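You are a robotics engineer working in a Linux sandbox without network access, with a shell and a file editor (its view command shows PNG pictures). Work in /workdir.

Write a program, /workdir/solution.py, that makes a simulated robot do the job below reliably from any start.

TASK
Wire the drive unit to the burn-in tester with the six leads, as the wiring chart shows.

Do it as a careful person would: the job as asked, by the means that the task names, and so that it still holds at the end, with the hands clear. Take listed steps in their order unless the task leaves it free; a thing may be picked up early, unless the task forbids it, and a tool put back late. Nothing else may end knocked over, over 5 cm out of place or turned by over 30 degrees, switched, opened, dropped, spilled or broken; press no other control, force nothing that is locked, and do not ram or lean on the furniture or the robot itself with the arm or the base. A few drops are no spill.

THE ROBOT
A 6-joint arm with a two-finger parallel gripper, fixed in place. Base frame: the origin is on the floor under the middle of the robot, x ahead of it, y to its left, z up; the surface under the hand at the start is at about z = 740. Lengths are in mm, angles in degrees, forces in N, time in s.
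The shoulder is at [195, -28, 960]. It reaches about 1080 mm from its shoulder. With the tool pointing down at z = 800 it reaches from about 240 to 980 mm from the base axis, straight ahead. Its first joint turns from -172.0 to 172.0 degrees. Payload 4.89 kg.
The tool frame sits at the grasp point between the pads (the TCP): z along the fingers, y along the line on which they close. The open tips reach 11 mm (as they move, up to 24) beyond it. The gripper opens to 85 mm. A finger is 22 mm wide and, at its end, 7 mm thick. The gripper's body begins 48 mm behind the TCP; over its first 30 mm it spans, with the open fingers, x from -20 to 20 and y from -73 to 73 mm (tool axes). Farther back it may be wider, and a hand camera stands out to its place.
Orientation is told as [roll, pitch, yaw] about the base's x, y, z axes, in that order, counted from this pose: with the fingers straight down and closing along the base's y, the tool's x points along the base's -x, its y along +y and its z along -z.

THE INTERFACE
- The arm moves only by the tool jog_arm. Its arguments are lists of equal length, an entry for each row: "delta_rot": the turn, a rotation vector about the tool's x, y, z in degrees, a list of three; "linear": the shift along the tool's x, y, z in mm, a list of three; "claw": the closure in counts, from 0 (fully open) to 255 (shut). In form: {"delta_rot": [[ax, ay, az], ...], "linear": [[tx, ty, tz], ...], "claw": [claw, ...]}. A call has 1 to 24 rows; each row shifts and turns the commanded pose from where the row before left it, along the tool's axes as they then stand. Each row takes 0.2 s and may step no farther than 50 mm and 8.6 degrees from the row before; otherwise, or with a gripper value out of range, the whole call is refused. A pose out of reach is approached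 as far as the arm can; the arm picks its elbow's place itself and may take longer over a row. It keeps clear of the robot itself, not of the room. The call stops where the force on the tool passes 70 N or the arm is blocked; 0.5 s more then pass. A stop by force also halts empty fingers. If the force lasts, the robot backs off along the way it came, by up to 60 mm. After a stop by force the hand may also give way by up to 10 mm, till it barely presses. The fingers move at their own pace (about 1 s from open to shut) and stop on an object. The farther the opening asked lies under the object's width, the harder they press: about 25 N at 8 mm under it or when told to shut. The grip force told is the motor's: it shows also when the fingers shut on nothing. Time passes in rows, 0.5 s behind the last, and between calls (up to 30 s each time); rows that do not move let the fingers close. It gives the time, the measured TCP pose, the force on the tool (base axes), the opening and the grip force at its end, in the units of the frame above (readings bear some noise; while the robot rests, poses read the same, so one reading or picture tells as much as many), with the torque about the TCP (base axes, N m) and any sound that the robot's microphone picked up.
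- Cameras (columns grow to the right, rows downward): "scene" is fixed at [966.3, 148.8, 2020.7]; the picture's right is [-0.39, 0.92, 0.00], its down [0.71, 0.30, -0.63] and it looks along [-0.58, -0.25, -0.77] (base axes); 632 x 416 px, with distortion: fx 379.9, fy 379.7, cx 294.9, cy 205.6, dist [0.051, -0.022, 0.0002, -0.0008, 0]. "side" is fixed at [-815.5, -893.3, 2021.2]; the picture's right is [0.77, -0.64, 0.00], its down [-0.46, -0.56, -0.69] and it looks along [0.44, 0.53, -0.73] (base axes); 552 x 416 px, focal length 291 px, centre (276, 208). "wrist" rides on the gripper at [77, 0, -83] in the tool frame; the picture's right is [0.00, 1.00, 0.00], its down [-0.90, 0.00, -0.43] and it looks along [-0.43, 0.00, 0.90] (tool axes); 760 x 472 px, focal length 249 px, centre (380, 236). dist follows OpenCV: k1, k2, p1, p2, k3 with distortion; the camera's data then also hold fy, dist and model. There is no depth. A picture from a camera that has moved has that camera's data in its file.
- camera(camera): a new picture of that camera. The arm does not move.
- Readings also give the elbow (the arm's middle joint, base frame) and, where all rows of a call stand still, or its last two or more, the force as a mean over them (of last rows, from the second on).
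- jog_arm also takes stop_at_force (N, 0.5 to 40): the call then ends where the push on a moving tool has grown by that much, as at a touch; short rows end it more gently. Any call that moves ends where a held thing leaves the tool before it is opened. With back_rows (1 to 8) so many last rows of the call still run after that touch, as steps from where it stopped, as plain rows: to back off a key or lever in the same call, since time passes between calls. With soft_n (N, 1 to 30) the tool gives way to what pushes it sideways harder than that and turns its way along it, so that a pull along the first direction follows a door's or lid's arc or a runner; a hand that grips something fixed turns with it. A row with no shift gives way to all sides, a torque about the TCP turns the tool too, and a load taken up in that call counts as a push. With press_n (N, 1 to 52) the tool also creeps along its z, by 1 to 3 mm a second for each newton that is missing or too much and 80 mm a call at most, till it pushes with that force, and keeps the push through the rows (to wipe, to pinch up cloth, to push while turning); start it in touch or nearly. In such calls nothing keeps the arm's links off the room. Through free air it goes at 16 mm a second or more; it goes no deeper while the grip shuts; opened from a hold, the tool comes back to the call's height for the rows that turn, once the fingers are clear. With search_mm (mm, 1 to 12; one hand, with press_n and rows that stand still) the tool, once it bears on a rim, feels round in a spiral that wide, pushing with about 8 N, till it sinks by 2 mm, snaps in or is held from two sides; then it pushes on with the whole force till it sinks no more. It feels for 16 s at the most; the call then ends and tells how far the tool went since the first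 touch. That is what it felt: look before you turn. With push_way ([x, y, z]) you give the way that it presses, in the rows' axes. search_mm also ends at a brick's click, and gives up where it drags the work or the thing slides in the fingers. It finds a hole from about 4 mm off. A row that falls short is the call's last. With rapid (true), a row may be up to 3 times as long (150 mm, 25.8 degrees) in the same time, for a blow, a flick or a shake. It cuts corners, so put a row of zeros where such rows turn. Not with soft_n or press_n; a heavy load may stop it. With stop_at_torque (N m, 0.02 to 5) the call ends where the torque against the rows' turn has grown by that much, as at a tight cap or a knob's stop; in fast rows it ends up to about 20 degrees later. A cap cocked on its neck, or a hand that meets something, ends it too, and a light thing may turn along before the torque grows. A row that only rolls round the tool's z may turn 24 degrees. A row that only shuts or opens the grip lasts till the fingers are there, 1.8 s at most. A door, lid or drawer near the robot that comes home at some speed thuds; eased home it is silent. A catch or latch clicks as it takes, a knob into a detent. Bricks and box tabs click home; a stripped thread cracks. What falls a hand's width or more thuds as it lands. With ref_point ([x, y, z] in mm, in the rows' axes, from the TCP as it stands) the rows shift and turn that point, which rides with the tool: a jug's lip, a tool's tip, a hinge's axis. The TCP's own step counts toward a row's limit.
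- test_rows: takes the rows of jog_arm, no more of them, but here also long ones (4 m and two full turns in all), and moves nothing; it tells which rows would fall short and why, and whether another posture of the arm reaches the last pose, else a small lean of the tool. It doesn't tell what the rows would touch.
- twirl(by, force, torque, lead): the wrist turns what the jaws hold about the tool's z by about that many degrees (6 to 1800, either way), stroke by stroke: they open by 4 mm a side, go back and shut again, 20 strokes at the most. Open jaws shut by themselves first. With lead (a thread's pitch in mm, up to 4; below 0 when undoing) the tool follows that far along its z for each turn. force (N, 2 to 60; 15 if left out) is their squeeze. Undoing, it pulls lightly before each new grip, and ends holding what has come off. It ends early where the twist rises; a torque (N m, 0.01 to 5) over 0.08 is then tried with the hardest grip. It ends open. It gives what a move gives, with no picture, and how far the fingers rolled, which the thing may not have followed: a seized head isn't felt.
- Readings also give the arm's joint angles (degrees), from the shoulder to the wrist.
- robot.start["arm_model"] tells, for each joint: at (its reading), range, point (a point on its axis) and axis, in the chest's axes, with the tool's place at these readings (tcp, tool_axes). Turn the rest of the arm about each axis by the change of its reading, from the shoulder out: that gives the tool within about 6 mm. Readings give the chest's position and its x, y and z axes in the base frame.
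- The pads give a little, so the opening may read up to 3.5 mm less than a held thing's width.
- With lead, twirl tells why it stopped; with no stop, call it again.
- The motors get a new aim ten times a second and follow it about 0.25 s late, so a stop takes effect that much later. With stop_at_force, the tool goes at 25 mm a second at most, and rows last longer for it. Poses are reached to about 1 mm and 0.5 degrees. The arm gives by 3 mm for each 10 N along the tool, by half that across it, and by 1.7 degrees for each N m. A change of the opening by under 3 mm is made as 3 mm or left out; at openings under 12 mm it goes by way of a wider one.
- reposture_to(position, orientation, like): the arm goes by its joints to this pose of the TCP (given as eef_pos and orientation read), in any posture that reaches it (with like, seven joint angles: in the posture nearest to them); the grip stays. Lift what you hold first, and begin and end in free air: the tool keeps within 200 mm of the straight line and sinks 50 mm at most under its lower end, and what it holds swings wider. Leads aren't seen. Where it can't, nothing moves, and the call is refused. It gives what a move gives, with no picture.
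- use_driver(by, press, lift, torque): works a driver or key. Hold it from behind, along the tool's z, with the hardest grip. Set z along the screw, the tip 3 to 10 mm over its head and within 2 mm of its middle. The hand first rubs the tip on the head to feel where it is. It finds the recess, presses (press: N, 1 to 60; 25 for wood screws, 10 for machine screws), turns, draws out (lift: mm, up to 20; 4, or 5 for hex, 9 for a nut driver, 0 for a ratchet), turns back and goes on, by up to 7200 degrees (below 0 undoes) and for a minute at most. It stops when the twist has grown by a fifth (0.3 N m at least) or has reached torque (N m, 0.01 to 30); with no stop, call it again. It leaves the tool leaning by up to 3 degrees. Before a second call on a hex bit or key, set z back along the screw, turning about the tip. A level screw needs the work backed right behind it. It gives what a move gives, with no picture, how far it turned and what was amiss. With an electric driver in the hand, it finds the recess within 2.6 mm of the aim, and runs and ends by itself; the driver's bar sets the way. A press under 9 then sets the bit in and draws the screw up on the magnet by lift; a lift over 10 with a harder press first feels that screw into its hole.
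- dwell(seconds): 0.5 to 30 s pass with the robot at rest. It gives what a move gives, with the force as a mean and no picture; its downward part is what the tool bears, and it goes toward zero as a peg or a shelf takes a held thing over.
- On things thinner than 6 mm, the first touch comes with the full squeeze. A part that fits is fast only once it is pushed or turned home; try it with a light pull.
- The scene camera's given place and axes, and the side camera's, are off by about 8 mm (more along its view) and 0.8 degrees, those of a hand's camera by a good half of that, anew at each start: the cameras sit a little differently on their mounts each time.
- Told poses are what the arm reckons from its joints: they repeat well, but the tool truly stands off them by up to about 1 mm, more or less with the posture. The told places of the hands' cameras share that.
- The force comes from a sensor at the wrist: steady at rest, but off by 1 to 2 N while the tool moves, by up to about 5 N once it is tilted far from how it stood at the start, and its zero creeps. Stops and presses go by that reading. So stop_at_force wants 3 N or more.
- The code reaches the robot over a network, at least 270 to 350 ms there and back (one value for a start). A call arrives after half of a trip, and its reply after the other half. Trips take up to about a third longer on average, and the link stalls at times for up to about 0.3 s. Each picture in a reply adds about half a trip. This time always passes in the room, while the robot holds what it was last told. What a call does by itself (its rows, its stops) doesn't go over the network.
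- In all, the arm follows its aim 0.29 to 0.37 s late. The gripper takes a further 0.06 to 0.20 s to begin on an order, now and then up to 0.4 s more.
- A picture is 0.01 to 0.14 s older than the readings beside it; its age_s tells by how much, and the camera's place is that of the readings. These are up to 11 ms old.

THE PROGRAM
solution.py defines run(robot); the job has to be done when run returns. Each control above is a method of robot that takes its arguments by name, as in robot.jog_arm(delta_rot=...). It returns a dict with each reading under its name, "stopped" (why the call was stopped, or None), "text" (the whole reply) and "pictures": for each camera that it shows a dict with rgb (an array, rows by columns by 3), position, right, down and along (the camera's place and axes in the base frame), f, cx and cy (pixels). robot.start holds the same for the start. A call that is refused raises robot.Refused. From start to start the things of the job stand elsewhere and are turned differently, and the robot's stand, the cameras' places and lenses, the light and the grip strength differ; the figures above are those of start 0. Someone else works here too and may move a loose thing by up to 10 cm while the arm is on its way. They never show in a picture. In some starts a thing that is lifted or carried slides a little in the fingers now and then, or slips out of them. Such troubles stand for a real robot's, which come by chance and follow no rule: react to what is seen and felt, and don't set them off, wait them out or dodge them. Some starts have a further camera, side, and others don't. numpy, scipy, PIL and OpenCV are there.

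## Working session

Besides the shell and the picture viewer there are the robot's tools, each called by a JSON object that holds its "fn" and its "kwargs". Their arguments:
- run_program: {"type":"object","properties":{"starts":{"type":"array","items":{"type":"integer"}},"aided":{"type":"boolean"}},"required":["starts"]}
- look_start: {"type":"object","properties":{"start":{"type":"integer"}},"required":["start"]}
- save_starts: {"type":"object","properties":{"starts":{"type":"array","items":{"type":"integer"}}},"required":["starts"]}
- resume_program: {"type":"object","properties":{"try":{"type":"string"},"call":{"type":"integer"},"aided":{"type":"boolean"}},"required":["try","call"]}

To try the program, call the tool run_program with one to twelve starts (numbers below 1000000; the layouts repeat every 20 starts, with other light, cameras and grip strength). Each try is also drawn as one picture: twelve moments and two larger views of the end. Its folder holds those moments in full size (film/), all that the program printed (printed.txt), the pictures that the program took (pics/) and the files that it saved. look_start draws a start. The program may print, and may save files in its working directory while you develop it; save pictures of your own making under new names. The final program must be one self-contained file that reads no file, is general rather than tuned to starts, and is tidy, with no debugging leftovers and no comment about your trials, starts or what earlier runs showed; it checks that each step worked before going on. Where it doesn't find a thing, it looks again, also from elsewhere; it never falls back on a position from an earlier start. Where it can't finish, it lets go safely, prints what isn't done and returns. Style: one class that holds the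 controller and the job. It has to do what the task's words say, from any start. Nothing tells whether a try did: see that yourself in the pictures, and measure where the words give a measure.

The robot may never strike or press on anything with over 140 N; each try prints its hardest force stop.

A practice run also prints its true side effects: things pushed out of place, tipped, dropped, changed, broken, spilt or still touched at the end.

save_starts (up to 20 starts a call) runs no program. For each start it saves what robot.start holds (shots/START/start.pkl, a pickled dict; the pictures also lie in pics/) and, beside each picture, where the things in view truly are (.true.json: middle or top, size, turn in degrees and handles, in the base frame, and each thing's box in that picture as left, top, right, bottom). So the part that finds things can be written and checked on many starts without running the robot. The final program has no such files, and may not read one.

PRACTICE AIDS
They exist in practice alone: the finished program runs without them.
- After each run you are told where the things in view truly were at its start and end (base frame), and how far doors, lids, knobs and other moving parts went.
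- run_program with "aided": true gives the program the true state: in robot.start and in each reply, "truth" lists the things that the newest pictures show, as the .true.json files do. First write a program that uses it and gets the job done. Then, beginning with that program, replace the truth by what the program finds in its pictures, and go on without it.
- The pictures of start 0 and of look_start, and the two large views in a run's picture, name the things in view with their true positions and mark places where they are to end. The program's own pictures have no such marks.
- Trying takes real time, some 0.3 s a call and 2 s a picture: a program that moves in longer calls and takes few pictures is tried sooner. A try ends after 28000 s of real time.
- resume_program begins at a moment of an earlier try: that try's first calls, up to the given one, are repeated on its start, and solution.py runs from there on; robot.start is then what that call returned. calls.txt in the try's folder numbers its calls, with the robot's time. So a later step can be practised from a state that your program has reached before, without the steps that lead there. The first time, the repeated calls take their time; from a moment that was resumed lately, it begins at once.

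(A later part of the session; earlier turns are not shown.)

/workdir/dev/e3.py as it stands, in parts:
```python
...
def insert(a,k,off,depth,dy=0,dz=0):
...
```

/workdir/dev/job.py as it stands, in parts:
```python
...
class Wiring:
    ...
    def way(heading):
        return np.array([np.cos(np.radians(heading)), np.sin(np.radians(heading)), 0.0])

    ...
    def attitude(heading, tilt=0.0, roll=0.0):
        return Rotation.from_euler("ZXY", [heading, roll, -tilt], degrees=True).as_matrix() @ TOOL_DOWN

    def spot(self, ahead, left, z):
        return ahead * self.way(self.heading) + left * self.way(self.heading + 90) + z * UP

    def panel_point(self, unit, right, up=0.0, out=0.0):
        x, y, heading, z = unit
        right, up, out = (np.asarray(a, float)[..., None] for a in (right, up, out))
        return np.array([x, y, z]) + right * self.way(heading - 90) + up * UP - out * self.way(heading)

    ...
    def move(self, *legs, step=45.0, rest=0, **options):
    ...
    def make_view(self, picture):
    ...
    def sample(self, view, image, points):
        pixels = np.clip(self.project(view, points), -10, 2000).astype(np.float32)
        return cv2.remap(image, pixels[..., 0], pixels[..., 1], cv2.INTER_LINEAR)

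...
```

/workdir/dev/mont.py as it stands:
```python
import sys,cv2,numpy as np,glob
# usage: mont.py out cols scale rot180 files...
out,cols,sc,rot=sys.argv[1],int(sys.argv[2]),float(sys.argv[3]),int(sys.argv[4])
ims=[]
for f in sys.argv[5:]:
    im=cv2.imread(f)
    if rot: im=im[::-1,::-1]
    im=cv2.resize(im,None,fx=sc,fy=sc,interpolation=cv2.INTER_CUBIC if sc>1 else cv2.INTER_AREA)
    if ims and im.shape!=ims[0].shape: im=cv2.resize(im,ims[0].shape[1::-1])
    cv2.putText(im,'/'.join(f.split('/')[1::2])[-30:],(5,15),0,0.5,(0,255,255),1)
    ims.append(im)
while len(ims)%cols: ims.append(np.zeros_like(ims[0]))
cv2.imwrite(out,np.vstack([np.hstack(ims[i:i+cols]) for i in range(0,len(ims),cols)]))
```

{"fn": "run_program", "kwargs": {"starts": [0,1,2,4,6,7,8,10,11,12,15,17]}}

```text
start 0: the program ran to its end; ended at 24 s after 14 calls; force stops 0; side effects: none; picture: runs/007_start0/film.png
truly, at the start (base frame, mm): red test lead middle [351.0, -459.0, 742.0]; red test plug middle [469.0, -533.0, 746.0], turned -131.0 degrees; red test plug middle [440.0, -566.0, 746.0], turned -131.0 degrees; black test lead middle [634.0, -235.0, 742.0]; black test plug middle [691.0, -362.0, 746.0], turned -165.0 degrees; black test plug middle [649.0, -373.0, 746.0], turned -165.0 degrees; white test lead middle [165.0, -614.0, 742.0]; white test plug middle [293.0, -667.0, 745.0], turned -121.0 degrees; white test plug middle [270.0, -704.0, 745.0], turned -121.0 degrees; yellow test lead middle [522.0, -341.0, 742.0]; yellow test plug middle [614.0, -446.0, 746.0], turned -148.0 degrees; yellow test plug middle [576.0, -470.0, 746.0], turned -148.0 degrees; blue test lead middle [273.0, -618.0, 742.0]; blue test plug middle [406.0, -656.0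, 746.0], turned -110.0 degrees; blue test plug middle [391.0, -697.0, 746.0], turned -110.0 degrees; green test lead middle [427.0, -460.0, 742.0]
truly, at the end (base frame, mm): red test lead middle [351.0, -459.0, 742.0]; red test plug middle [469.0, -533.0, 746.0], turned -131.0 degrees; red test plug middle [440.0, -566.0, 746.0], turned -131.0 degrees; black test lead middle [634.0, -235.0, 742.0]; black test plug middle [691.0, -362.0, 746.0], turned -165.0 degrees; black test plug middle [649.0, -373.0, 746.0], turned -165.0 degrees; white test lead middle [165.0, -614.0, 742.0]; white test plug middle [293.0, -667.0, 745.0], turned -121.0 degrees; white test plug middle [270.0, -704.0, 745.0], turned -121.0 degrees; yellow test lead middle [522.0, -341.0, 742.0]; yellow test plug middle [614.0, -446.0, 746.0], turned -148.0 degrees; yellow test plug middle [576.0, -470.0, 746.0], turned -148.0 degrees; blue test lead middle [273.0, -618.0, 742.0]; blue test plug middle [406.0, -656.0, 746.0], turned -110.0 degrees; blue test plug middle [391.0, -697.0, 746.0], turned -110.0 degrees; green test lead middle [427.0, -460.0, 742.0]
True -45.0 474 [-0.44  1.92 -2.09 -0.36  0.25  0.06] [[653.6, -520.8, -44.9, 780.1], [448.6, -726.2, -45.0, 779.9]] 51 0.17

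start 1: the program ran to its end; ended at 20 s after 14 calls; force stops 0; side effects: none; picture: runs/007_start1/film.png
truly, at the start (base frame, mm): red test lead middle [432.0, -470.0, 742.0]; red test plug middle [559.0, -529.0, 746.0], turned -124.0 degrees; red test plug middle [534.0, -565.0, 746.0], turned -124.0 degrees; black test lead middle [714.0, -221.0, 742.0]; black test plug middle [763.0, -351.0, 746.0], turned -169.0 degrees; black test plug middle [719.0, -360.0, 746.0], turned -169.0 degrees; white test lead middle [225.0, -753.0, 742.0]; white test plug middle [363.0, -752.0, 745.0], turned -99.0 degrees; white test plug middle [356.0, -795.0, 745.0], turned -99.0 degrees; yellow test lead middle [550.0, -333.0, 742.0]; yellow test plug middle [678.0, -388.0, 746.0], turned -122.0 degrees; yellow test plug middle [655.0, -425.0, 746.0], turned -122.0 degrees; blue test lead middle [326.0, -556.0, 742.0]; blue test plug middle [453.0, -614.0, 746.0], turned -124.0 degrees; blue test plug middle [428.0, -651.0, 746.0], turned -124.0 degrees; green test lead middle [489.0, -400.0, 742.0]
truly, at the end (base frame, mm): red test lead middle [432.0, -470.0, 742.0]; red test plug middle [559.0, -529.0, 746.0], turned -124.0 degrees; red test plug middle [534.0, -565.0, 746.0], turned -124.0 degrees; black test lead middle [714.0, -221.0, 742.0]; black test plug middle [763.0, -351.0, 746.0], turned -169.0 degrees; black test plug middle [719.0, -360.0, 746.0], turned -169.0 degrees; white test lead middle [225.0, -753.0, 742.0]; white test plug middle [363.0, -752.0, 745.0], turned -99.0 degrees; white test plug middle [356.0, -795.0, 745.0], turned -99.0 degrees; yellow test lead middle [550.0, -333.0, 742.0]; yellow test plug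 middle [678.0, -388.0, 746.0], turned -122.0 degrees; yellow test plug middle [655.0, -425.0, 746.0], turned -122.0 degrees; blue test lead middle [326.0, -556.0, 742.0]; blue test plug middle [453.0, -614.0, 746.0], turned -124.0 degrees; blue test plug middle [428.0, -651.0, 746.0], turned -124.0 degrees; green test lead middle [489.0, -400.0, 742.0]
True -45.0 481 [ 1.98  0.34 -0.22  0.48  0.02 -0.08] [[689.0, -485.5, -45.1, 780.1], [483.8, -690.7, -45.0, 780.1]] 52 0.16

start 2: the program ran to its end; ended at 19 s after 14 calls; force stops 0; side effects: none; picture: runs/007_start2/film.png
truly, at the start (base frame, mm): red test lead middle [308.0, -341.0, 743.0]; red test plug middle [375.0, -463.0, 746.0], turned -159.0 degrees; red test plug middle [334.0, -479.0, 746.0], turned -160.0 degrees; black test lead middle [458.0, -273.0, 742.0]; black test plug middle [595.0, -297.0, 746.0], turned -109.0 degrees; black test plug middle [581.0, -338.0, 746.0], turned -109.0 degrees; white test lead middle [155.0, -591.0, 742.0]; white test plug middle [250.0, -692.0, 745.0], turned -146.0 degrees; white test plug middle [213.0, -717.0, 745.0], turned -146.0 degrees; yellow test lead middle [359.0, -302.0, 745.0]; yellow test plug middle [497.0, -341.0, 746.0], turned -115.0 degrees; yellow test plug middle [469.0, -385.0, 746.0], turned -122.0 degrees; blue test lead middle [239.0, -508.0, 742.0]; blue test plug middle [342.0, -603.0, 746.0], turned -142.0 degrees; blue test plug middle [307.0, -630.0, 746.0], turned -142.0 degrees; green test lead middle [406.0, -362.0, 743.0]
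truly, at the end (base frame, mm): red test lead middle [308.0, -341.0, 743.0]; red test plug middle [375.0, -463.0, 746.0], turned -159.0 degrees; red test plug middle [334.0, -479.0, 746.0], turned -160.0 degrees; black test lead middle [458.0, -273.0, 742.0]; black test plug middle [595.0, -297.0, 746.0], turned -109.0 degrees; black test plug middle [581.0, -338.0, 746.0], turned -109.0 degrees; white test lead middle [155.0, -591.0, 742.0]; white test plug middle [250.0, -692.0, 745.0], turned -146.0 degrees; white test plug middle [213.0, -717.0, 745.0], turned -146.0 degrees; yellow test lead middle [359.0, -302.0, 745.0]; yellow test plug middle [497.0, -341.0, 746.0], turned -115.0 degrees; yellow test plug middle [469.0, -385.0, 746.0], turned -122.0 degrees; blue test lead middle [239.0, -508.0, 742.0]; blue test plug middle [342.0, -603.0, 746.0], turned -142.0 degrees; blue test plug middle [307.0, -630.0, 746.0], turned -142.0 degrees; green test lead middle [406.0, -362.0, 743.0]
True -45.0 382 [ 2.57  0.09 -2.55 -0.07 -0.21  0.12] [[584.6, -449.7, -45.2, 780.1], [379.1, -654.6, -45.1, 780.0]] 51 0.11

start 4: the program ran to its end; ended at 20 s after 14 calls; force stops 0; side effects: none; picture: runs/007_start4/film.png
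truly, at the start (base frame, mm): red test lead middle [343.0, -400.0, 742.0]; red test plug middle [441.0, -499.0, 746.0], turned -144.0 degrees; red test plug middle [405.0, -525.0, 746.0], turned -144.0 degrees; black test lead middle [610.0, -240.0, 742.0]; black test plug middle [669.0, -366.0, 746.0], turned -164.0 degrees; black test plug middle [627.0, -378.0, 746.0], turned -164.0 degrees; white test lead middle [169.0, -704.0, 742.0]; white test plug middle [295.0, -762.0, 745.0], turned -124.0 degrees; white test plug middle [270.0, -799.0, 745.0], turned -124.0 degrees; yellow test lead middle [528.0, -324.0, 742.0]; yellow test plug middle [604.0, -442.0, 746.0], turned -156.0 degrees; yellow test plug middle [563.0, -459.0, 746.0], turned -156.0 degrees; blue test lead middle [249.0, -584.0, 742.0]; blue test plug middle [371.0, -652.0, 746.0], turned -128.0 degrees; blue test plug middle [344.0, -687.0, 746.0], turned -128.0 degrees; green test lead middle [447.0, -426.0, 742.0]
truly, at the end (base frame, mm): red test lead middle [343.0, -400.0, 742.0]; red test plug middle [441.0, -499.0, 746.0], turned -144.0 degrees; red test plug middle [405.0, -525.0, 746.0], turned -144.0 degrees; black test lead middle [610.0, -240.0, 742.0]; black test plug middle [669.0, -366.0, 746.0], turned -164.0 degrees; black test plug middle [627.0, -378.0, 746.0], turned -164.0 degrees; white test lead middle [169.0, -704.0, 742.0]; white test plug middle [295.0, -762.0, 745.0], turned -124.0 degrees; white test plug middle [270.0, -799.0, 745.0], turned -124.0 degrees; yellow test lead middle [528.0, -324.0, 742.0]; yellow test plug middle [604.0, -442.0, 746.0], turned -156.0 degrees; yellow test plug middle [563.0, -459.0, 746.0], turned -156.0 degrees; blue test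 lead middle [249.0, -584.0, 742.0]; blue test plug middle [371.0, -652.0, 746.0], turned -128.0 degrees; blue test plug middle [344.0, -687.0, 746.0], turned -128.0 degrees; green test lead middle [447.0, -426.0, 742.0]
True -45.0 477 [ 0.93  1.98 -3.65  0.17  0.68 -0.41] [[654.0, -518.2, -45.1, 780.0], [448.8, -723.0, -45.1, 780.0]] 51 0.14

start 6: the program ran to its end; ended at 20 s after 14 calls; force stops 0; side effects: none; picture: runs/007_start6/film.png
truly, at the start (base frame, mm): red test lead middle [474.0, -384.0, 742.0]; red test plug middle [546.0, -500.0, 746.0], turned -152.0 degrees; red test plug middle [506.0, -523.0, 746.0], turned -160.0 degrees; black test lead middle [678.0, -194.0, 742.0]; black test plug middle [759.0, -307.0, 746.0], turned -154.0 degrees; black test plug middle [719.0, -327.0, 746.0], turned -154.0 degrees; white test lead middle [256.0, -544.0, 742.0]; white test plug middle [372.0, -621.0, 745.0], turned -133.0 degrees; white test plug middle [341.0, -653.0, 745.0], turned -133.0 degrees; yellow test lead middle [638.0, -300.0, 742.0]; yellow test plug middle [750.0, -384.0, 746.0], turned -136.0 degrees; yellow test plug middle [719.0, -414.0, 746.0], turned -136.0 degrees; blue test lead middle [361.0, -499.0, 742.0]; blue test plug middle [462.0, -595.0, 746.0], turned -142.0 degrees; blue test plug middle [427.0, -622.0, 746.0], turned -143.0 degrees; green test lead middle [564.0, -361.0, 742.0]
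truly, at the end (base frame, mm): red test lead middle [474.0, -384.0, 742.0]; red test plug middle [546.0, -500.0, 746.0], turned -152.0 degrees; red test plug middle [506.0, -523.0, 746.0], turned -160.0 degrees; black test lead middle [678.0, -194.0, 742.0]; black test plug middle [759.0, -307.0, 746.0], turned -154.0 degrees; black test plug middle [719.0, -327.0, 746.0], turned -154.0 degrees; white test lead middle [256.0, -544.0, 742.0]; white test plug middle [372.0, -621.0, 745.0], turned -133.0 degrees; white test plug middle [341.0, -653.0, 745.0], turned -133.0 degrees; yellow test lead middle [638.0, -300.0, 742.0]; yellow test plug middle [750.0, -384.0, 746.0], turned -136.0 degrees; yellow test plug middle [719.0, -414.0, 746.0], turned -136.0 degrees; blue test lead middle [361.0, -499.0, 742.0]; blue test plug middle [462.0, -595.0, 746.0], turned -142.0 degrees; blue test plug middle [427.0, -622.0, 746.0], turned -143.0 degrees; green test lead middle [564.0, -361.0, 742.0]
True -45.0 523 [-5.28  0.8  -0.51  0.09  0.01  0.26] [[758.7, -486.6, -45.1, 780.0], [553.6, -691.9, -45.0, 780.0]] 50 0.12

start 7: the program ran to its end; ended at 20 s after 14 calls; force stops 0; side effects: none; picture: runs/007_start7/film.png
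truly, at the start (base frame, mm): red test lead middle [327.0, -387.0, 745.0]; red test plug middle [463.0, -415.0, 746.0], turned -112.0 degrees; red test plug middle [448.0, -458.0, 746.0], turned -114.0 degrees; black test lead middle [604.0, -131.0, 742.0]; black test plug middle [706.0, -226.0, 746.0], turned -142.0 degrees; black test plug middle [671.0, -253.0, 746.0], turned -142.0 degrees; white test lead middle [143.0, -550.0, 742.0]; white test plug middle [280.0, -574.0, 745.0], turned -109.0 degrees; white test plug middle [265.0, -615.0, 745.0], turned -109.0 degrees; yellow test lead middle [477.0, -228.0, 742.0]; yellow test plug middle [606.0, -283.0, 746.0], turned -122.0 degrees; yellow test plug middle [582.0, -320.0, 746.0], turned -122.0 degrees; blue test lead middle [289.0, -427.0, 742.0]; blue test plug middle [375.0, -548.0, 746.0], turned -153.0 degrees; blue test plug middle [328.0, -552.0, 746.0], turned -149.0 degrees; green test lead middle [443.0, -344.0, 742.0]
truly, at the end (base frame, mm): red test lead middle [327.0, -387.0, 745.0]; red test plug middle [463.0, -415.0, 746.0], turned -112.0 degrees; red test plug middle [448.0, -458.0, 746.0], turned -114.0 degrees; black test lead middle [604.0, -131.0, 742.0]; black test plug middle [706.0, -226.0, 746.0], turned -142.0 degrees; black test plug middle [671.0, -253.0, 746.0], turned -142.0 degrees; white test lead middle [143.0, -550.0, 742.0]; white test plug middle [280.0, -574.0, 745.0], turned -109.0 degrees; white test plug middle [265.0, -615.0, 745.0], turned -109.0 degrees; yellow test lead middle [477.0, -228.0, 742.0]; yellow test plug middle [606.0, -283.0, 746.0], turned -122.0 degrees; yellow test plug middle [582.0, -320.0, 746.0], turned -122.0 degrees; blue test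 lead middle [289.0, -427.0, 742.0]; blue test plug middle [375.0, -548.0, 746.0], turned -153.0 degrees; blue test plug middle [328.0, -552.0, 746.0], turned -149.0 degrees; green test lead middle [443.0, -344.0, 742.0]
True -45.0 382 [-0.31 -6.2  -6.    0.28 -0.15  0.24] [[655.1, -377.8, -44.9, 780.0], [450.4, -582.9, -44.9, 780.1]] 50 0.19

start 8: the program ran to its end; ended at 21 s after 14 calls; force stops 0; side effects: none; picture: runs/007_start8/film.png
truly, at the start (base frame, mm): red test lead middle [442.0, -392.0, 743.0]; red test plug middle [523.0, -501.0, 746.0], turned -148.0 degrees; red test plug middle [491.0, -525.0, 746.0], turned -152.0 degrees; black test lead middle [775.0, -247.0, 742.0]; black test plug middle [904.0, -299.0, 746.0], turned -121.0 degrees; black test plug middle [881.0, -337.0, 746.0], turned -121.0 degrees; white test lead middle [286.0, -558.0, 742.0]; white test plug middle [401.0, -635.0, 745.0], turned -133.0 degrees; white test plug middle [371.0, -667.0, 745.0], turned -133.0 degrees; yellow test lead middle [535.0, -344.0, 743.0]; yellow test plug middle [671.0, -388.0, 746.0], turned -115.0 degrees; yellow test plug middle [645.0, -424.0, 746.0], turned -118.0 degrees; blue test lead middle [350.0, -378.0, 742.0]; blue test plug middle [416.0, -501.0, 746.0], turned -160.0 degrees; blue test plug middle [375.0, -516.0, 746.0], turned -160.0 degrees; green test lead middle [490.0, -374.0, 743.0]
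truly, at the end (base frame, mm): red test lead middle [442.0, -392.0, 743.0]; red test plug middle [523.0, -501.0, 746.0], turned -148.0 degrees; red test plug middle [491.0, -525.0, 746.0], turned -152.0 degrees; black test lead middle [775.0, -247.0, 742.0]; black test plug middle [904.0, -299.0, 746.0], turned -121.0 degrees; black test plug middle [881.0, -337.0, 746.0], turned -121.0 degrees; white test lead middle [286.0, -558.0, 742.0]; white test plug middle [401.0, -635.0, 745.0], turned -133.0 degrees; white test plug middle [371.0, -667.0, 745.0], turned -133.0 degrees; yellow test lead middle [535.0, -344.0, 743.0]; yellow test plug middle [671.0, -388.0, 746.0], turned -115.0 degrees; yellow test plug middle [645.0, -424.0, 746.0], turned -118.0 degrees; blue test lead middle [350.0, -378.0, 742.0]; blue test plug middle [416.0, -501.0, 746.0], turned -160.0 degrees; blue test plug middle [375.0, -516.0, 746.0], turned -160.0 degrees; green test lead middle [490.0, -374.0, 743.0]
True -45.0 470 [ 1.53 -0.79  0.63 -0.47 -0.51 -0.18] [[723.4, -449.5, -45.0, 780.0], [518.5, -654.6, -44.9, 780.0]] 48 0.14

start 10: the program ran to its end; ended at 19 s after 14 calls; force stops 0; side effects: none; picture: runs/007_start10/film.png
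truly, at the start (base frame, mm): red test lead middle [276.0, -302.0, 743.0]; red test plug middle [384.0, -390.0, 746.0], turned -138.0 degrees; red test plug middle [353.0, -418.0, 746.0], turned -137.0 degrees; black test lead middle [595.0, -154.0, 742.0]; black test plug middle [666.0, -274.0, 746.0], turned -158.0 degrees; black test plug middle [625.0, -290.0, 746.0], turned -158.0 degrees; white test lead middle [70.0, -554.0, 744.0]; white test plug middle [182.0, -641.0, 745.0], turned -132.0 degrees; white test plug middle [150.0, -662.0, 745.0], turned -135.0 degrees; yellow test lead middle [483.0, -224.0, 742.0]; yellow test plug middle [534.0, -354.0, 746.0], turned -168.0 degrees; yellow test plug middle [491.0, -363.0, 746.0], turned -168.0 degrees; blue test lead middle [133.0, -549.0, 742.0]; green test lead middle [310.0, -408.0, 742.0]; green test plug middle [445.0, -441.0, 745.0], turned -113.0 degrees; green test plug middle [428.0, -481.0, 745.0], turned -113.0 degrees
truly, at the end (base frame, mm): red test lead middle [276.0, -302.0, 743.0]; red test plug middle [384.0, -390.0, 746.0], turned -138.0 degrees; red test plug middle [353.0, -418.0, 746.0], turned -137.0 degrees; black test lead middle [595.0, -154.0, 742.0]; black test plug middle [666.0, -274.0, 746.0], turned -158.0 degrees; black test plug middle [625.0, -290.0, 746.0], turned -158.0 degrees; white test lead middle [70.0, -554.0, 744.0]; white test plug middle [182.0, -641.0, 745.0], turned -132.0 degrees; white test plug middle [150.0, -662.0, 745.0], turned -135.0 degrees; yellow test lead middle [483.0, -224.0, 742.0]; yellow test plug middle [534.0, -354.0, 746.0], turned -168.0 degrees; yellow test plug middle [491.0, -363.0, 746.0], turned -168.0 degrees; blue test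 lead middle [133.0, -549.0, 742.0]; blue test plug middle [270.0, -563.0, 746.0], turned -109.0 degrees; blue test plug middle [262.0, -604.0, 746.0], turned -108.0 degrees; green test lead middle [310.0, -408.0, 742.0]
True -45.0 325 [-1.32  0.6   0.23 -0.46  0.2   0.26] [[548.5, -413.6, -45.0, 780.1], [343.8, -618.6, -45.0, 779.9]] 50 0.13

start 11: the program ran to its end; ended at 21 s after 14 calls; force stops 0; side effects: none; picture: runs/007_start11/film.png
truly, at the start (base frame, mm): red test lead middle [439.0, -276.0, 750.0]; red test plug middle [538.0, -362.0, 746.0], turned -141.0 degrees; red test plug middle [504.0, -391.0, 746.0], turned -140.0 degrees; black test lead middle [608.0, -54.0, 742.0]; black test plug middle [704.0, -155.0, 746.0], turned -146.0 degrees; black test plug middle [668.0, -180.0, 746.0], turned -146.0 degrees; white test lead middle [189.0, -358.0, 742.0]; white test plug middle [225.0, -492.0, 745.0], turned -174.0 degrees; white test plug middle [181.0, -496.0, 745.0], turned -174.0 degrees; yellow test lead middle [427.0, -235.0, 742.0]; yellow test plug middle [561.0, -252.0, 746.0], turned -112.0 degrees; yellow test plug middle [556.0, -295.0, 746.0], turned -111.0 degrees; blue test lead middle [278.0, -316.0, 742.0]; blue test plug middle [348.0, -437.0, 746.0], turned -159.0 degrees; green test lead middle [373.0, -246.0, 744.0]; green test plug middle [492.0, -319.0, 746.0], turned -129.0 degrees
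truly, at the end (base frame, mm): red test lead middle [439.0, -276.0, 750.0]; red test plug middle [538.0, -362.0, 746.0], turned -141.0 degrees; red test plug middle [504.0, -391.0, 746.0], turned -140.0 degrees; black test lead middle [608.0, -54.0, 742.0]; black test plug middle [704.0, -155.0, 746.0], turned -146.0 degrees; black test plug middle [668.0, -180.0, 746.0], turned -146.0 degrees; white test lead middle [189.0, -358.0, 742.0]; white test plug middle [225.0, -492.0, 745.0], turned -174.0 degrees; white test plug middle [181.0, -496.0, 745.0], turned -174.0 degrees; yellow test lead middle [427.0, -235.0, 742.0]; yellow test plug middle [561.0, -252.0, 746.0], turned -112.0 degrees; yellow test plug middle [556.0, -295.0, 746.0], turned -111.0 degrees; blue test lead middle [278.0, -316.0, 742.0]; blue test plug middle [348.0, -437.0, 746.0], turned -159.0 degrees; blue test plug middle [307.0, -452.0, 746.0], turned -159.0 degrees; green test lead middle [373.0, -246.0, 744.0]
True -45.0 329 [-0.2  -5.   -0.89  0.16 -0.18  0.19] [[619.3, -342.7, -45.0, 779.9], [414.2, -547.9, -44.9, 780.1]] 50 0.12

start 12: the program crashed; ended at 6 s after 6 calls; force stops 0; side effects: none; picture: runs/007_start12/film.png
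truly, at the start (base frame, mm): red test lead middle [286.0, -366.0, 744.0]; red test plug middle [337.0, -504.0, 746.0], turned -172.0 degrees; red test plug middle [275.0, -500.0, 746.0], turned -168.0 degrees; black test lead middle [475.0, -150.0, 742.0]; black test plug middle [557.0, -264.0, 746.0], turned -153.0 degrees; black test plug middle [518.0, -283.0, 746.0], turned -153.0 degrees; white test lead middle [106.0, -579.0, 743.0]; white test plug middle [165.0, -705.0, 745.0], turned -163.0 degrees; white test plug middle [122.0, -715.0, 745.0], turned -164.0 degrees; yellow test lead middle [386.0, -237.0, 742.0]; yellow test plug middle [484.0, -336.0, 746.0], turned -144.0 degrees; yellow test plug middle [449.0, -362.0, 746.0], turned -144.0 degrees; blue test lead middle [62.0, -500.0, 743.0]; blue test plug middle [200.0, -517.0, 746.0], turned -113.0 degrees; blue test plug middle [189.0, -559.0, 746.0], turned -103.0 degrees; green test lead middle [243.0, -364.0, 743.0]
truly, at the end (base frame, mm): red test lead middle [286.0, -366.0, 744.0]; red test plug middle [337.0, -504.0, 746.0], turned -172.0 degrees; red test plug middle [275.0, -500.0, 746.0], turned -168.0 degrees; black test lead middle [475.0, -150.0, 742.0]; black test plug middle [557.0, -264.0, 746.0], turned -153.0 degrees; black test plug middle [518.0, -283.0, 746.0], turned -153.0 degrees; white test lead middle [106.0, -579.0, 743.0]; white test plug middle [165.0, -705.0, 745.0], turned -163.0 degrees; white test plug middle [122.0, -715.0, 745.0], turned -164.0 degrees; yellow test lead middle [386.0, -237.0, 742.0]; yellow test plug middle [484.0, -336.0, 746.0], turned -144.0 degrees; yellow test plug middle [449.0, -362.0, 746.0], turned -144.0 degrees; blue test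 lead middle [62.0, -500.0, 743.0]; blue test plug middle [200.0, -517.0, 746.0], turned -113.0 degrees; blue test plug middle [189.0, -559.0, 746.0], turned -103.0 degrees; green test lead middle [243.0, -364.0, 743.0]
Traceback (most recent call last):
  File "solution.py", line 244, in run
    m=(w.units[0]+w.units[1])/2
       ~~~~~~~^^^
IndexError: list index out of range

start 15: the program ran to its end; ended at 21 s after 14 calls; force stops 0; side effects: none; picture: runs/007_start15/film.png
truly, at the start (base frame, mm): red test lead middle [267.0, -339.0, 742.0]; red test plug middle [381.0, -420.0, 746.0], turned -134.0 degrees; red test plug middle [350.0, -451.0, 746.0], turned -134.0 degrees; black test lead middle [476.0, -181.0, 745.0]; black test plug middle [618.0, -162.0, 746.0], turned -93.0 degrees; black test plug middle [608.0, -224.0, 746.0], turned -100.0 degrees; white test lead middle [88.0, -463.0, 742.0]; white test plug middle [212.0, -523.0, 745.0], turned -125.0 degrees; white test plug middle [187.0, -559.0, 745.0], turned -125.0 degrees; yellow test lead middle [475.0, -145.0, 744.0]; yellow test plug middle [547.0, -266.0, 746.0], turned -163.0 degrees; yellow test plug middle [504.0, -281.0, 746.0], turned -153.0 degrees; blue test lead middle [270.0, -420.0, 742.0]; blue test plug middle [387.0, -502.0, 746.0], turned -146.0 degrees; blue test plug middle [350.0, -526.0, 746.0], turned -147.0 degrees; green test lead middle [333.0, -301.0, 742.0]
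truly, at the end (base frame, mm): red test lead middle [267.0, -339.0, 742.0]; red test plug middle [381.0, -420.0, 746.0], turned -134.0 degrees; red test plug middle [350.0, -451.0, 746.0], turned -134.0 degrees; black test lead middle [476.0, -181.0, 745.0]; black test plug middle [618.0, -162.0, 746.0], turned -93.0 degrees; black test plug middle [608.0, -224.0, 746.0], turned -100.0 degrees; white test lead middle [88.0, -463.0, 742.0]; white test plug middle [212.0, -523.0, 745.0], turned -125.0 degrees; white test plug middle [187.0, -559.0, 745.0], turned -125.0 degrees; yellow test lead middle [475.0, -145.0, 744.0]; yellow test plug middle [547.0, -266.0, 746.0], turned -163.0 degrees; yellow test plug middle [504.0, -281.0, 746.0], turned -153.0 degrees; blue test lead middle [270.0, -420.0, 742.0]; blue test plug middle [387.0, -502.0, 746.0], turned -146.0 degrees; blue test plug middle [350.0, -526.0, 746.0], turned -147.0 degrees; green test lead middle [333.0, -301.0, 742.0]
True -45.0 325 [-1.19  0.09  1.7   0.08  0.33 -0.  ] [[584.2, -377.3, -45.0, 780.0], [379.4, -582.2, -45.0, 779.9]] 52 0.11

start 17: the program ran to its end; ended at 23 s after 14 calls; force stops 0; side effects: none; picture: runs/007_start17/film.png
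truly, at the start (base frame, mm): red test lead middle [591.0, -355.0, 744.0]; red test plug middle [631.0, -488.0, 746.0], turned -172.0 degrees; red test plug middle [588.0, -494.0, 746.0], turned -171.0 degrees; black test lead middle [684.0, -220.0, 742.0]; black test plug middle [820.0, -252.0, 746.0], turned -112.0 degrees; black test plug middle [803.0, -293.0, 746.0], turned -112.0 degrees; white test lead middle [295.0, -560.0, 742.0]; white test plug middle [413.0, -633.0, 745.0], turned -131.0 degrees; white test plug middle [384.0, -666.0, 745.0], turned -131.0 degrees; yellow test lead middle [614.0, -279.0, 744.0]; yellow test plug middle [745.0, -332.0, 746.0], turned -120.0 degrees; yellow test plug middle [720.0, -367.0, 746.0], turned -118.0 degrees; blue test lead middle [418.0, -410.0, 742.0]; blue test plug middle [500.0, -523.0, 746.0], turned -153.0 degrees; blue test plug middle [461.0, -543.0, 746.0], turned -153.0 degrees; green test lead middle [580.0, -318.0, 746.0]
truly, at the end (base frame, mm): red test lead middle [591.0, -355.0, 744.0]; red test plug middle [631.0, -488.0, 746.0], turned -172.0 degrees; red test plug middle [588.0, -494.0, 746.0], turned -171.0 degrees; black test lead middle [684.0, -220.0, 742.0]; black test plug middle [820.0, -252.0, 746.0], turned -112.0 degrees; black test plug middle [803.0, -293.0, 746.0], turned -112.0 degrees; white test lead middle [295.0, -560.0, 742.0]; white test plug middle [413.0, -633.0, 745.0], turned -131.0 degrees; white test plug middle [384.0, -666.0, 745.0], turned -131.0 degrees; yellow test lead middle [614.0, -279.0, 744.0]; yellow test plug middle [745.0, -332.0, 746.0], turned -120.0 degrees; yellow test plug middle [720.0, -367.0, 746.0], turned -118.0 degrees; blue test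 lead middle [418.0, -410.0, 742.0]; blue test plug middle [500.0, -523.0, 746.0], turned -153.0 degrees; blue test plug middle [461.0, -543.0, 746.0], turned -153.0 degrees; green test lead middle [580.0, -318.0, 746.0]
True -44.0 466 [-3.38  2.87 -5.6  -0.13 -0.6   0.55] [[760.6, -413.2, -45.0, 780.0], [555.6, -618.3, -45.0, 780.0]] 49 0.11
```

```bash
cd /workdir; ls runs | tail -12 | tr '\n' ' '
```

```text
007_start0 007_start1 007_start10 007_start11 007_start12 007_start15 007_start17 007_start2 007_start4 007_start6 007_start7 007_start8 
```

```bash
cd /workdir
F=(runs/007_start12/pics/*wrist.png); G=(runs/007_start11/pics/*wrist.png); python3 dev/mont.py pics/a.png 3 0.8 1 ${F[@]:1:3} ${G[@]:2:6}
```

```text
(no output)
```

View /workdir/pics/a.png

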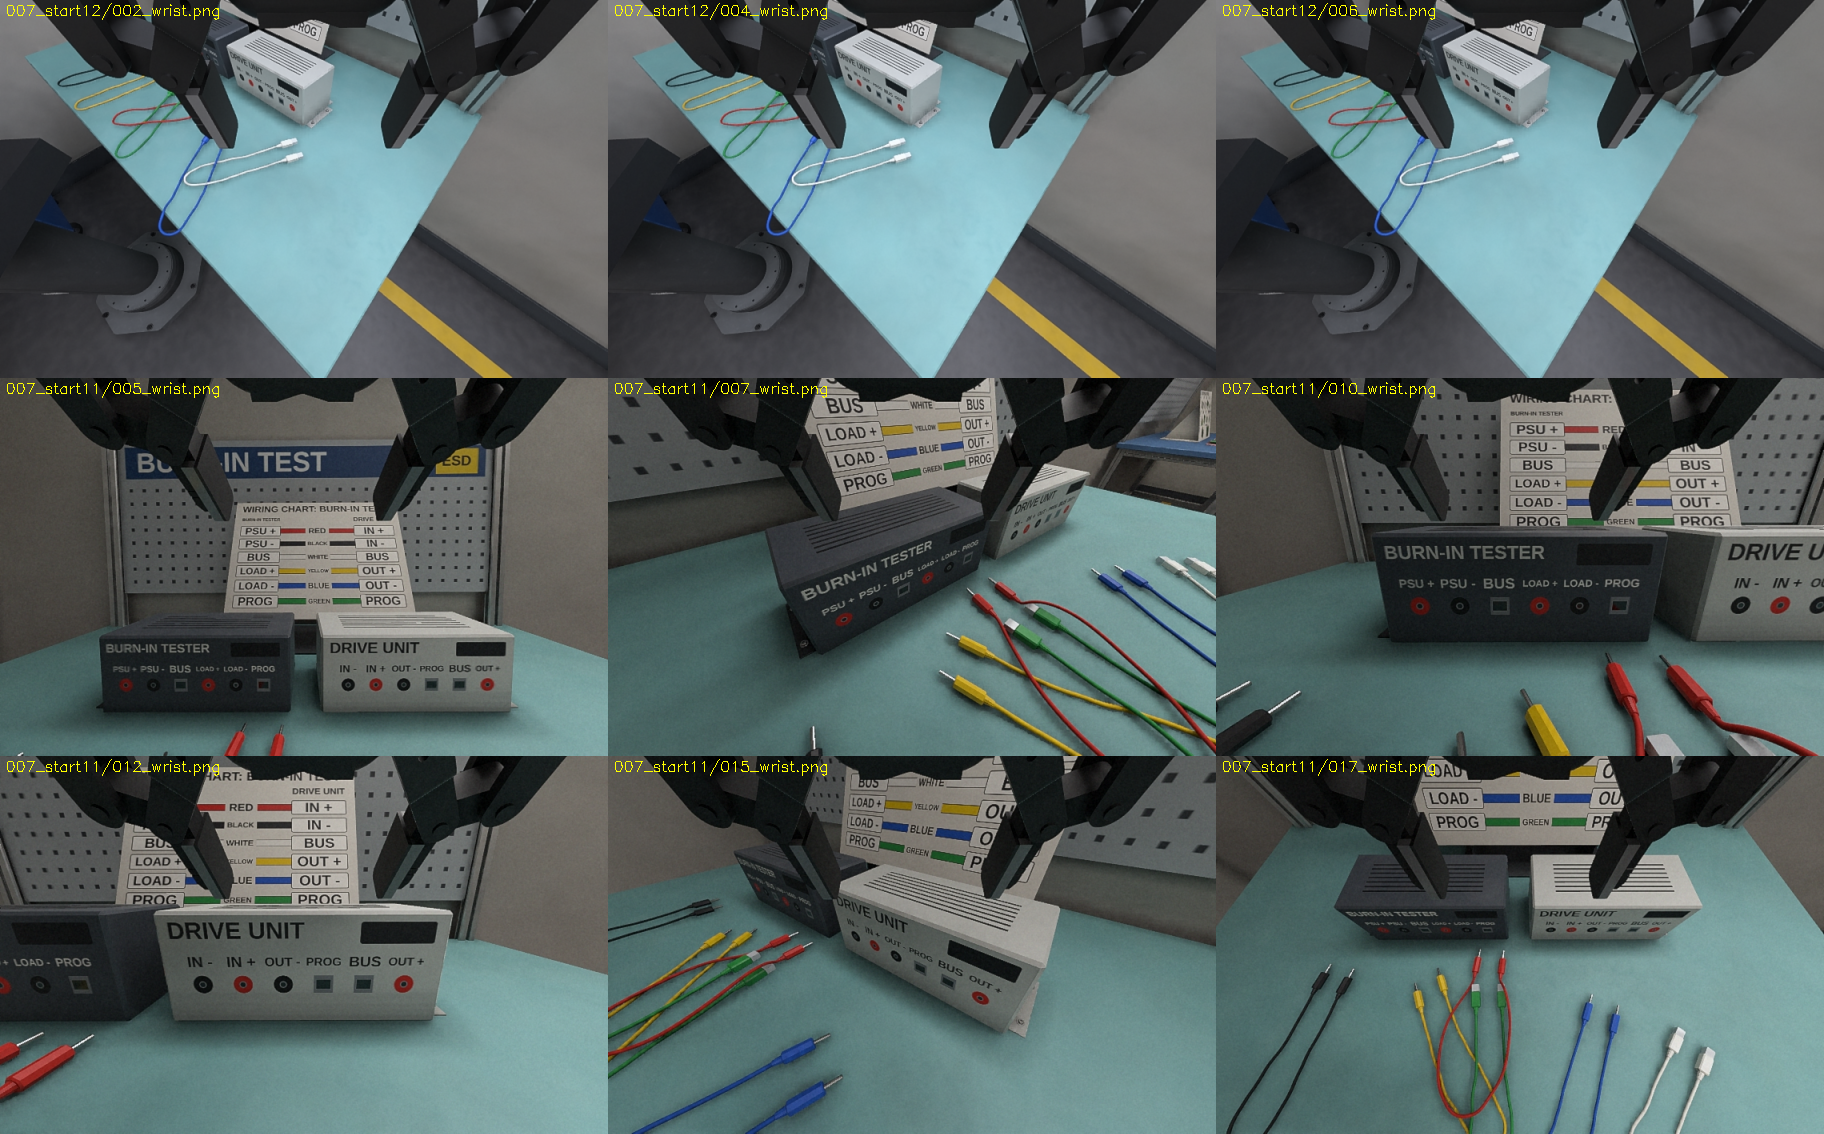

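```bash
cd /workdir; cat runs/007_start12/calls.txt; python3 - <<'E'
import pickle,numpy as np
from scipy.spatial.transform import Rotation as Rot
L=pickle.load(open('runs/007_start12/log.pkl','rb'))['log']
for l in L: print(l['p'],Rot.from_matrix(l['R']@np.diag([-1,1,-1])).as_euler('xyz',degrees=True).round(1))
d=pickle.load(open('shots/12/start.pkl','rb'));print(d['text'],d['arm_model'])
E
cat > dev/e6.py <<'E'

def run(robot):
    w=Wiring(robot); w.heading=-45
    w.move((w.spot(480,0,1020),w.attitude(-45,35)));print(w.reply['text'])
    w.move((w.spot(480,0,1020),w.attitude(-45,35)));print(w.reply['text'])
E
cat dev/job.py dev/e6.py > solution.py
```

```text
1 1.3 s jog_arm
2 1.7 s camera
3 3.1 s jog_arm
4 3.4 s camera
5 4.9 s jog_arm
6 5.2 s camera
[-124.8 -765.7 1026.6] [0. 0. 0.]
[ -74.4 -719.8 1026.3] [-1.4 -3.5 -4.9]
[ -74.6 -719.9 1026.3] [-1.3 -3.6 -4.9]
[ -74.6 -719.9 1026.3] [-1.3 -3.6 -4.9]
time_s: 0.0
eef_pos: [-124.8, -765.7, 1026.6]
orientation: [0.0, 0.0, 0.0]
force: [0.0, 0.0, 0.0]
torque: [0.0, 0.0, 0.0]
opening: 85.3
gripper_force: 0.2
joint angles: [-113.4, 42.0, 0.0, 49.1, 91.1, 90.0, -113.3]
elbow: [-45.9, -263.8, 1276.1]
chest position: [0.2, 0.1, 960.1]
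chest axes: [[1.0, -0.0002, 0.0], [0.0002, 1.0, 0.0], [0.0, 0.0, 1.0]] {'at': [-113.36, 41.97, 0.0, 49.09, 91.08, 90.0, -113.33], 'range': [[-170.0, 170.0], [-95.0, 112.0], [0.0, 0.0], [2.0, 164.0], [-66.0, 273.0], [-170.0, 170.0], [-175.0, 175.0]], 'point': [[60.0, 0.0, 0.0], [186.7, -54.7, 0.0], [186.7, -54.7, 0.0], [-46.3, -263.7, 316.0], [-201.6, -623.5, 308.7], [-85.0, -673.9, 308.7], [-124.7, -765.7, 208.7]], 'axis': [[0.0, 0.0, 1.0], [0.9181, -0.3965, 0.0], [0.0, 0.0, 0.0], [0.9181, -0.3965, 0.0], [-0.9181, 0.3965, 0.0], [0.3965, 0.9181, -0.0003], [-0.0002, -0.0003, -1.0]], 'slides': [False, False, False, False, False, False, False], 'tcp': [-124.7, -765.7, 66.7], 'tool_axes': [[-1.0, 0.0004, 0.0002], [0.0004, 1.0, -0.0003], [-0.0002, -0.0003, -1.0]]}
```

{"fn": "run_program", "kwargs": {"starts": [12]}}

```text
start 12: the program ran to its end; ended at 3 s after 2 calls; force stops 0; side effects: none; picture: runs/008_start12/film.png
truly, at the start (base frame, mm): red test lead middle [286.0, -366.0, 744.0]; red test plug middle [337.0, -504.0, 746.0], turned -172.0 degrees; red test plug middle [275.0, -500.0, 746.0], turned -168.0 degrees; black test lead middle [475.0, -150.0, 742.0]; black test plug middle [557.0, -264.0, 746.0], turned -153.0 degrees; black test plug middle [518.0, -283.0, 746.0], turned -153.0 degrees; white test lead middle [106.0, -579.0, 743.0]; white test plug middle [165.0, -705.0, 745.0], turned -163.0 degrees; white test plug middle [122.0, -715.0, 745.0], turned -164.0 degrees; yellow test lead middle [386.0, -237.0, 742.0]; yellow test plug middle [484.0, -336.0, 746.0], turned -144.0 degrees; yellow test plug middle [449.0, -362.0, 746.0], turned -144.0 degrees; blue test lead middle [62.0, -500.0, 743.0]; blue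 test plug middle [200.0, -517.0, 746.0], turned -113.0 degrees; blue test plug middle [189.0, -559.0, 746.0], turned -103.0 degrees; green test lead middle [243.0, -364.0, 743.0]
truly, at the end (base frame, mm): red test lead middle [286.0, -366.0, 744.0]; red test plug middle [337.0, -504.0, 746.0], turned -172.0 degrees; red test plug middle [275.0, -500.0, 746.0], turned -168.0 degrees; black test lead middle [475.0, -150.0, 742.0]; black test plug middle [557.0, -264.0, 746.0], turned -153.0 degrees; black test plug middle [518.0, -283.0, 746.0], turned -153.0 degrees; white test lead middle [106.0, -579.0, 743.0]; white test plug middle [165.0, -705.0, 745.0], turned -163.0 degrees; white test plug middle [122.0, -715.0, 745.0], turned -164.0 degrees; yellow test lead middle [386.0, -237.0, 742.0]; yellow test plug middle [484.0, -336.0, 746.0], turned -144.0 degrees; yellow test plug middle [449.0, -362.0, 746.0], turned -144.0 degrees; blue test lead middle [62.0, -500.0, 743.0]; blue test plug middle [200.0, -517.0, 746.0], turned -113.0 degrees; blue test plug middle [189.0, -559.0, 746.0], turned -103.0 degrees; green test lead middle [243.0, -364.0, 743.0]
time_s: 1.3
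eef_pos: [-75.5, -720.3, 1025.9]
orientation: [-1.5, -3.5, -4.7]
force: [0.4, -0.1, 0.1]
torque: [0.02, 0.03, -0.01]
opening: 85.3
gripper_force: 0.1
joint angles: [-112.5, 32.4, 0.0, 65.2, 98.0, 86.2, -107.7]
elbow: [-21.2, -213.1, 1319.1]
out of reach, approached as far as the arm can: row 2 (row 2: the arm would meet the robot's body; short by 17.0 mm and 2.0 degrees)
joints allow a turn about the tool's z of: [280.0, -60.0]
chest position: [0.2, 0.1, 960.1]
chest axes: [[1.0, 0.0001, 0.0], [-0.0001, 1.0, 0.0], [0.0, 0.0, 1.0]]
time_s: 2.5
eef_pos: [-75.6, -720.3, 1026.1]
orientation: [-1.4, -3.5, -4.7]
force: [0.2, -0.3, -0.1]
torque: [0.03, 0.01, -0.01]
opening: 85.3
gripper_force: 0.0
joint angles: [-112.5, 32.5, 0.0, 65.1, 97.8, 86.2, -107.8]
elbow: [-21.2, -213.1, 1319.1]
out of reach, approached as far as the arm can: row 1 (row 1: the arm would meet the robot's body; short by 43.0 mm and 4.0 degrees)
joints allow a turn about the tool's z of: [280.0, -60.0]
chest position: [0.2, 0.1, 960.1]
chest axes: [[1.0, 0.0, 0.0], [0.0, 1.0, 0.0], [0.0, 0.0, 1.0]]
```

```bash
cd /workdir; cat > dev/util.py <<'E'
import sys,pickle,glob,json,importlib.util,numpy as np,cv2,time
from types import SimpleNamespace as NS
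np.set_printoptions(precision=2,suppress=True,linewidth=200)
spec=importlib.util.spec_from_file_location('job','/workdir/dev/job.py');J=importlib.util.module_from_spec(spec);spec.loader.exec_module(J)
ST=pickle.load(open('/workdir/shots/0/start.pkl','rb'))
def load(run):
    D=pickle.load(open(f'/workdir/runs/{run}/log.pkl','rb'))
    w=J.Wiring(NS(start=ST)); w.eye=D['eye']; w.units=D['units']
    if w.units: w.heading=(w.units[0][2]+w.units[1][2])/2
    return w,D
def truth(s):
    T={}
    for f in glob.glob(f'/workdir/shots/{s%20}/pics/*.true.json'):
        for t in json.load(open(f))['things']: T[(t['name'],tuple(t['centre']))]=t
    return [(k[0].split()[0],np.array(t['centre']),t['yaw']+90) for k,t in T.items() if 'plug' in k[0]]
def u8(x,g=1): return np.clip(x*255*g,0,255).astype('u1')
def save(fn,im): cv2.imwrite('/workdir/pics/'+fn,(u8(im) if im.dtype!=np.uint8 else im)[...,::-1] if im.ndim==3 else u8(im))
def grid(ims,cols):
    ims=list(ims)
    while len(ims)%cols: ims.append(np.zeros_like(ims[0]))
    return np.vstack([np.hstack(ims[i:i+cols]) for i in range(0,len(ims),cols)])
RUNS=[f'007_start{s}' for s in (0,1,2,4,6,7,8,10,11,15,17)]
E
python3 - <<'E'
import sys;sys.path.insert(0,'dev')
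from util import *
ims=[];C={}
for r in RUNS:
    w,D=load(r); s=int(r.split('start')[1]); v=w.make_view(D['log'][-1]['pic'])
    m=(w.units[0]+w.units[1])/2
    a,b=np.meshgrid(np.arange(-500,500,1.6),np.arange(-60,400,1.6))
    ims.append(w.sample(v,v.rgb,w.panel_point(m,a,-34,b)))
    print(s,np.median(D['log'][-1]['pic']['rgb'][v.teal],axis=0),end=' ')
    for c,p,h in truth(s):
        pts=p+(np.arange(-14,0,1.)[None,:,None]*w.way(h))+np.array([0,0,3])
        C.setdefault(c,[]).append(np.median(w.sample(v,v.rgb,pts)[0],axis=0))
print()
for c in C:
    X=np.array(C[c]);Y=X/X.sum(1,keepdims=True);print(c,X.mean(0),X.min(0),X.max(0),Y.min(0),Y.max(0))
save('a.png',grid(ims,3))
E
```

```text
0 [105. 140. 138.] 1 [101. 140. 148.] 2 [100. 129. 125.] 4 [105. 143. 138.] 6 [134. 175. 170.] 7 [103. 138. 135.] 8 [103. 137. 129.] 10 [ 96. 132. 134.] 11 [ 93. 126. 124.] 15 [107. 144. 145.] 17 [ 95. 131. 135.] 
red [0.77 0.27 0.24] [0.65 0.16 0.13] [0.86 0.4  0.38] [0.52 0.16 0.14] [0.7  0.24 0.23]
black [0.18 0.19 0.19] [0.13 0.15 0.15] [0.23 0.25 0.25] [0.3  0.33 0.34] [0.32 0.35 0.35]
white [0.99 1.07 1.02] [0.79 0.89 0.88] [1.05 1.12 1.08] [0.31 0.34 0.32] [0.33 0.35 0.34]
yellow [0.85 0.77 0.23] [0.64 0.59 0.09] [0.94 0.86 0.3 ] [0.45 0.41 0.05] [0.5  0.44 0.15]
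blue [0.24 0.42 0.79] [0.2  0.38 0.72] [0.29 0.47 0.85] [0.15 0.28 0.52] [0.18 0.3  0.56]
green [0.26 0.63 0.33] [0.22 0.61 0.3 ] [0.3  0.64 0.37] [0.2  0.49 0.26] [0.23 0.54 0.28]
```

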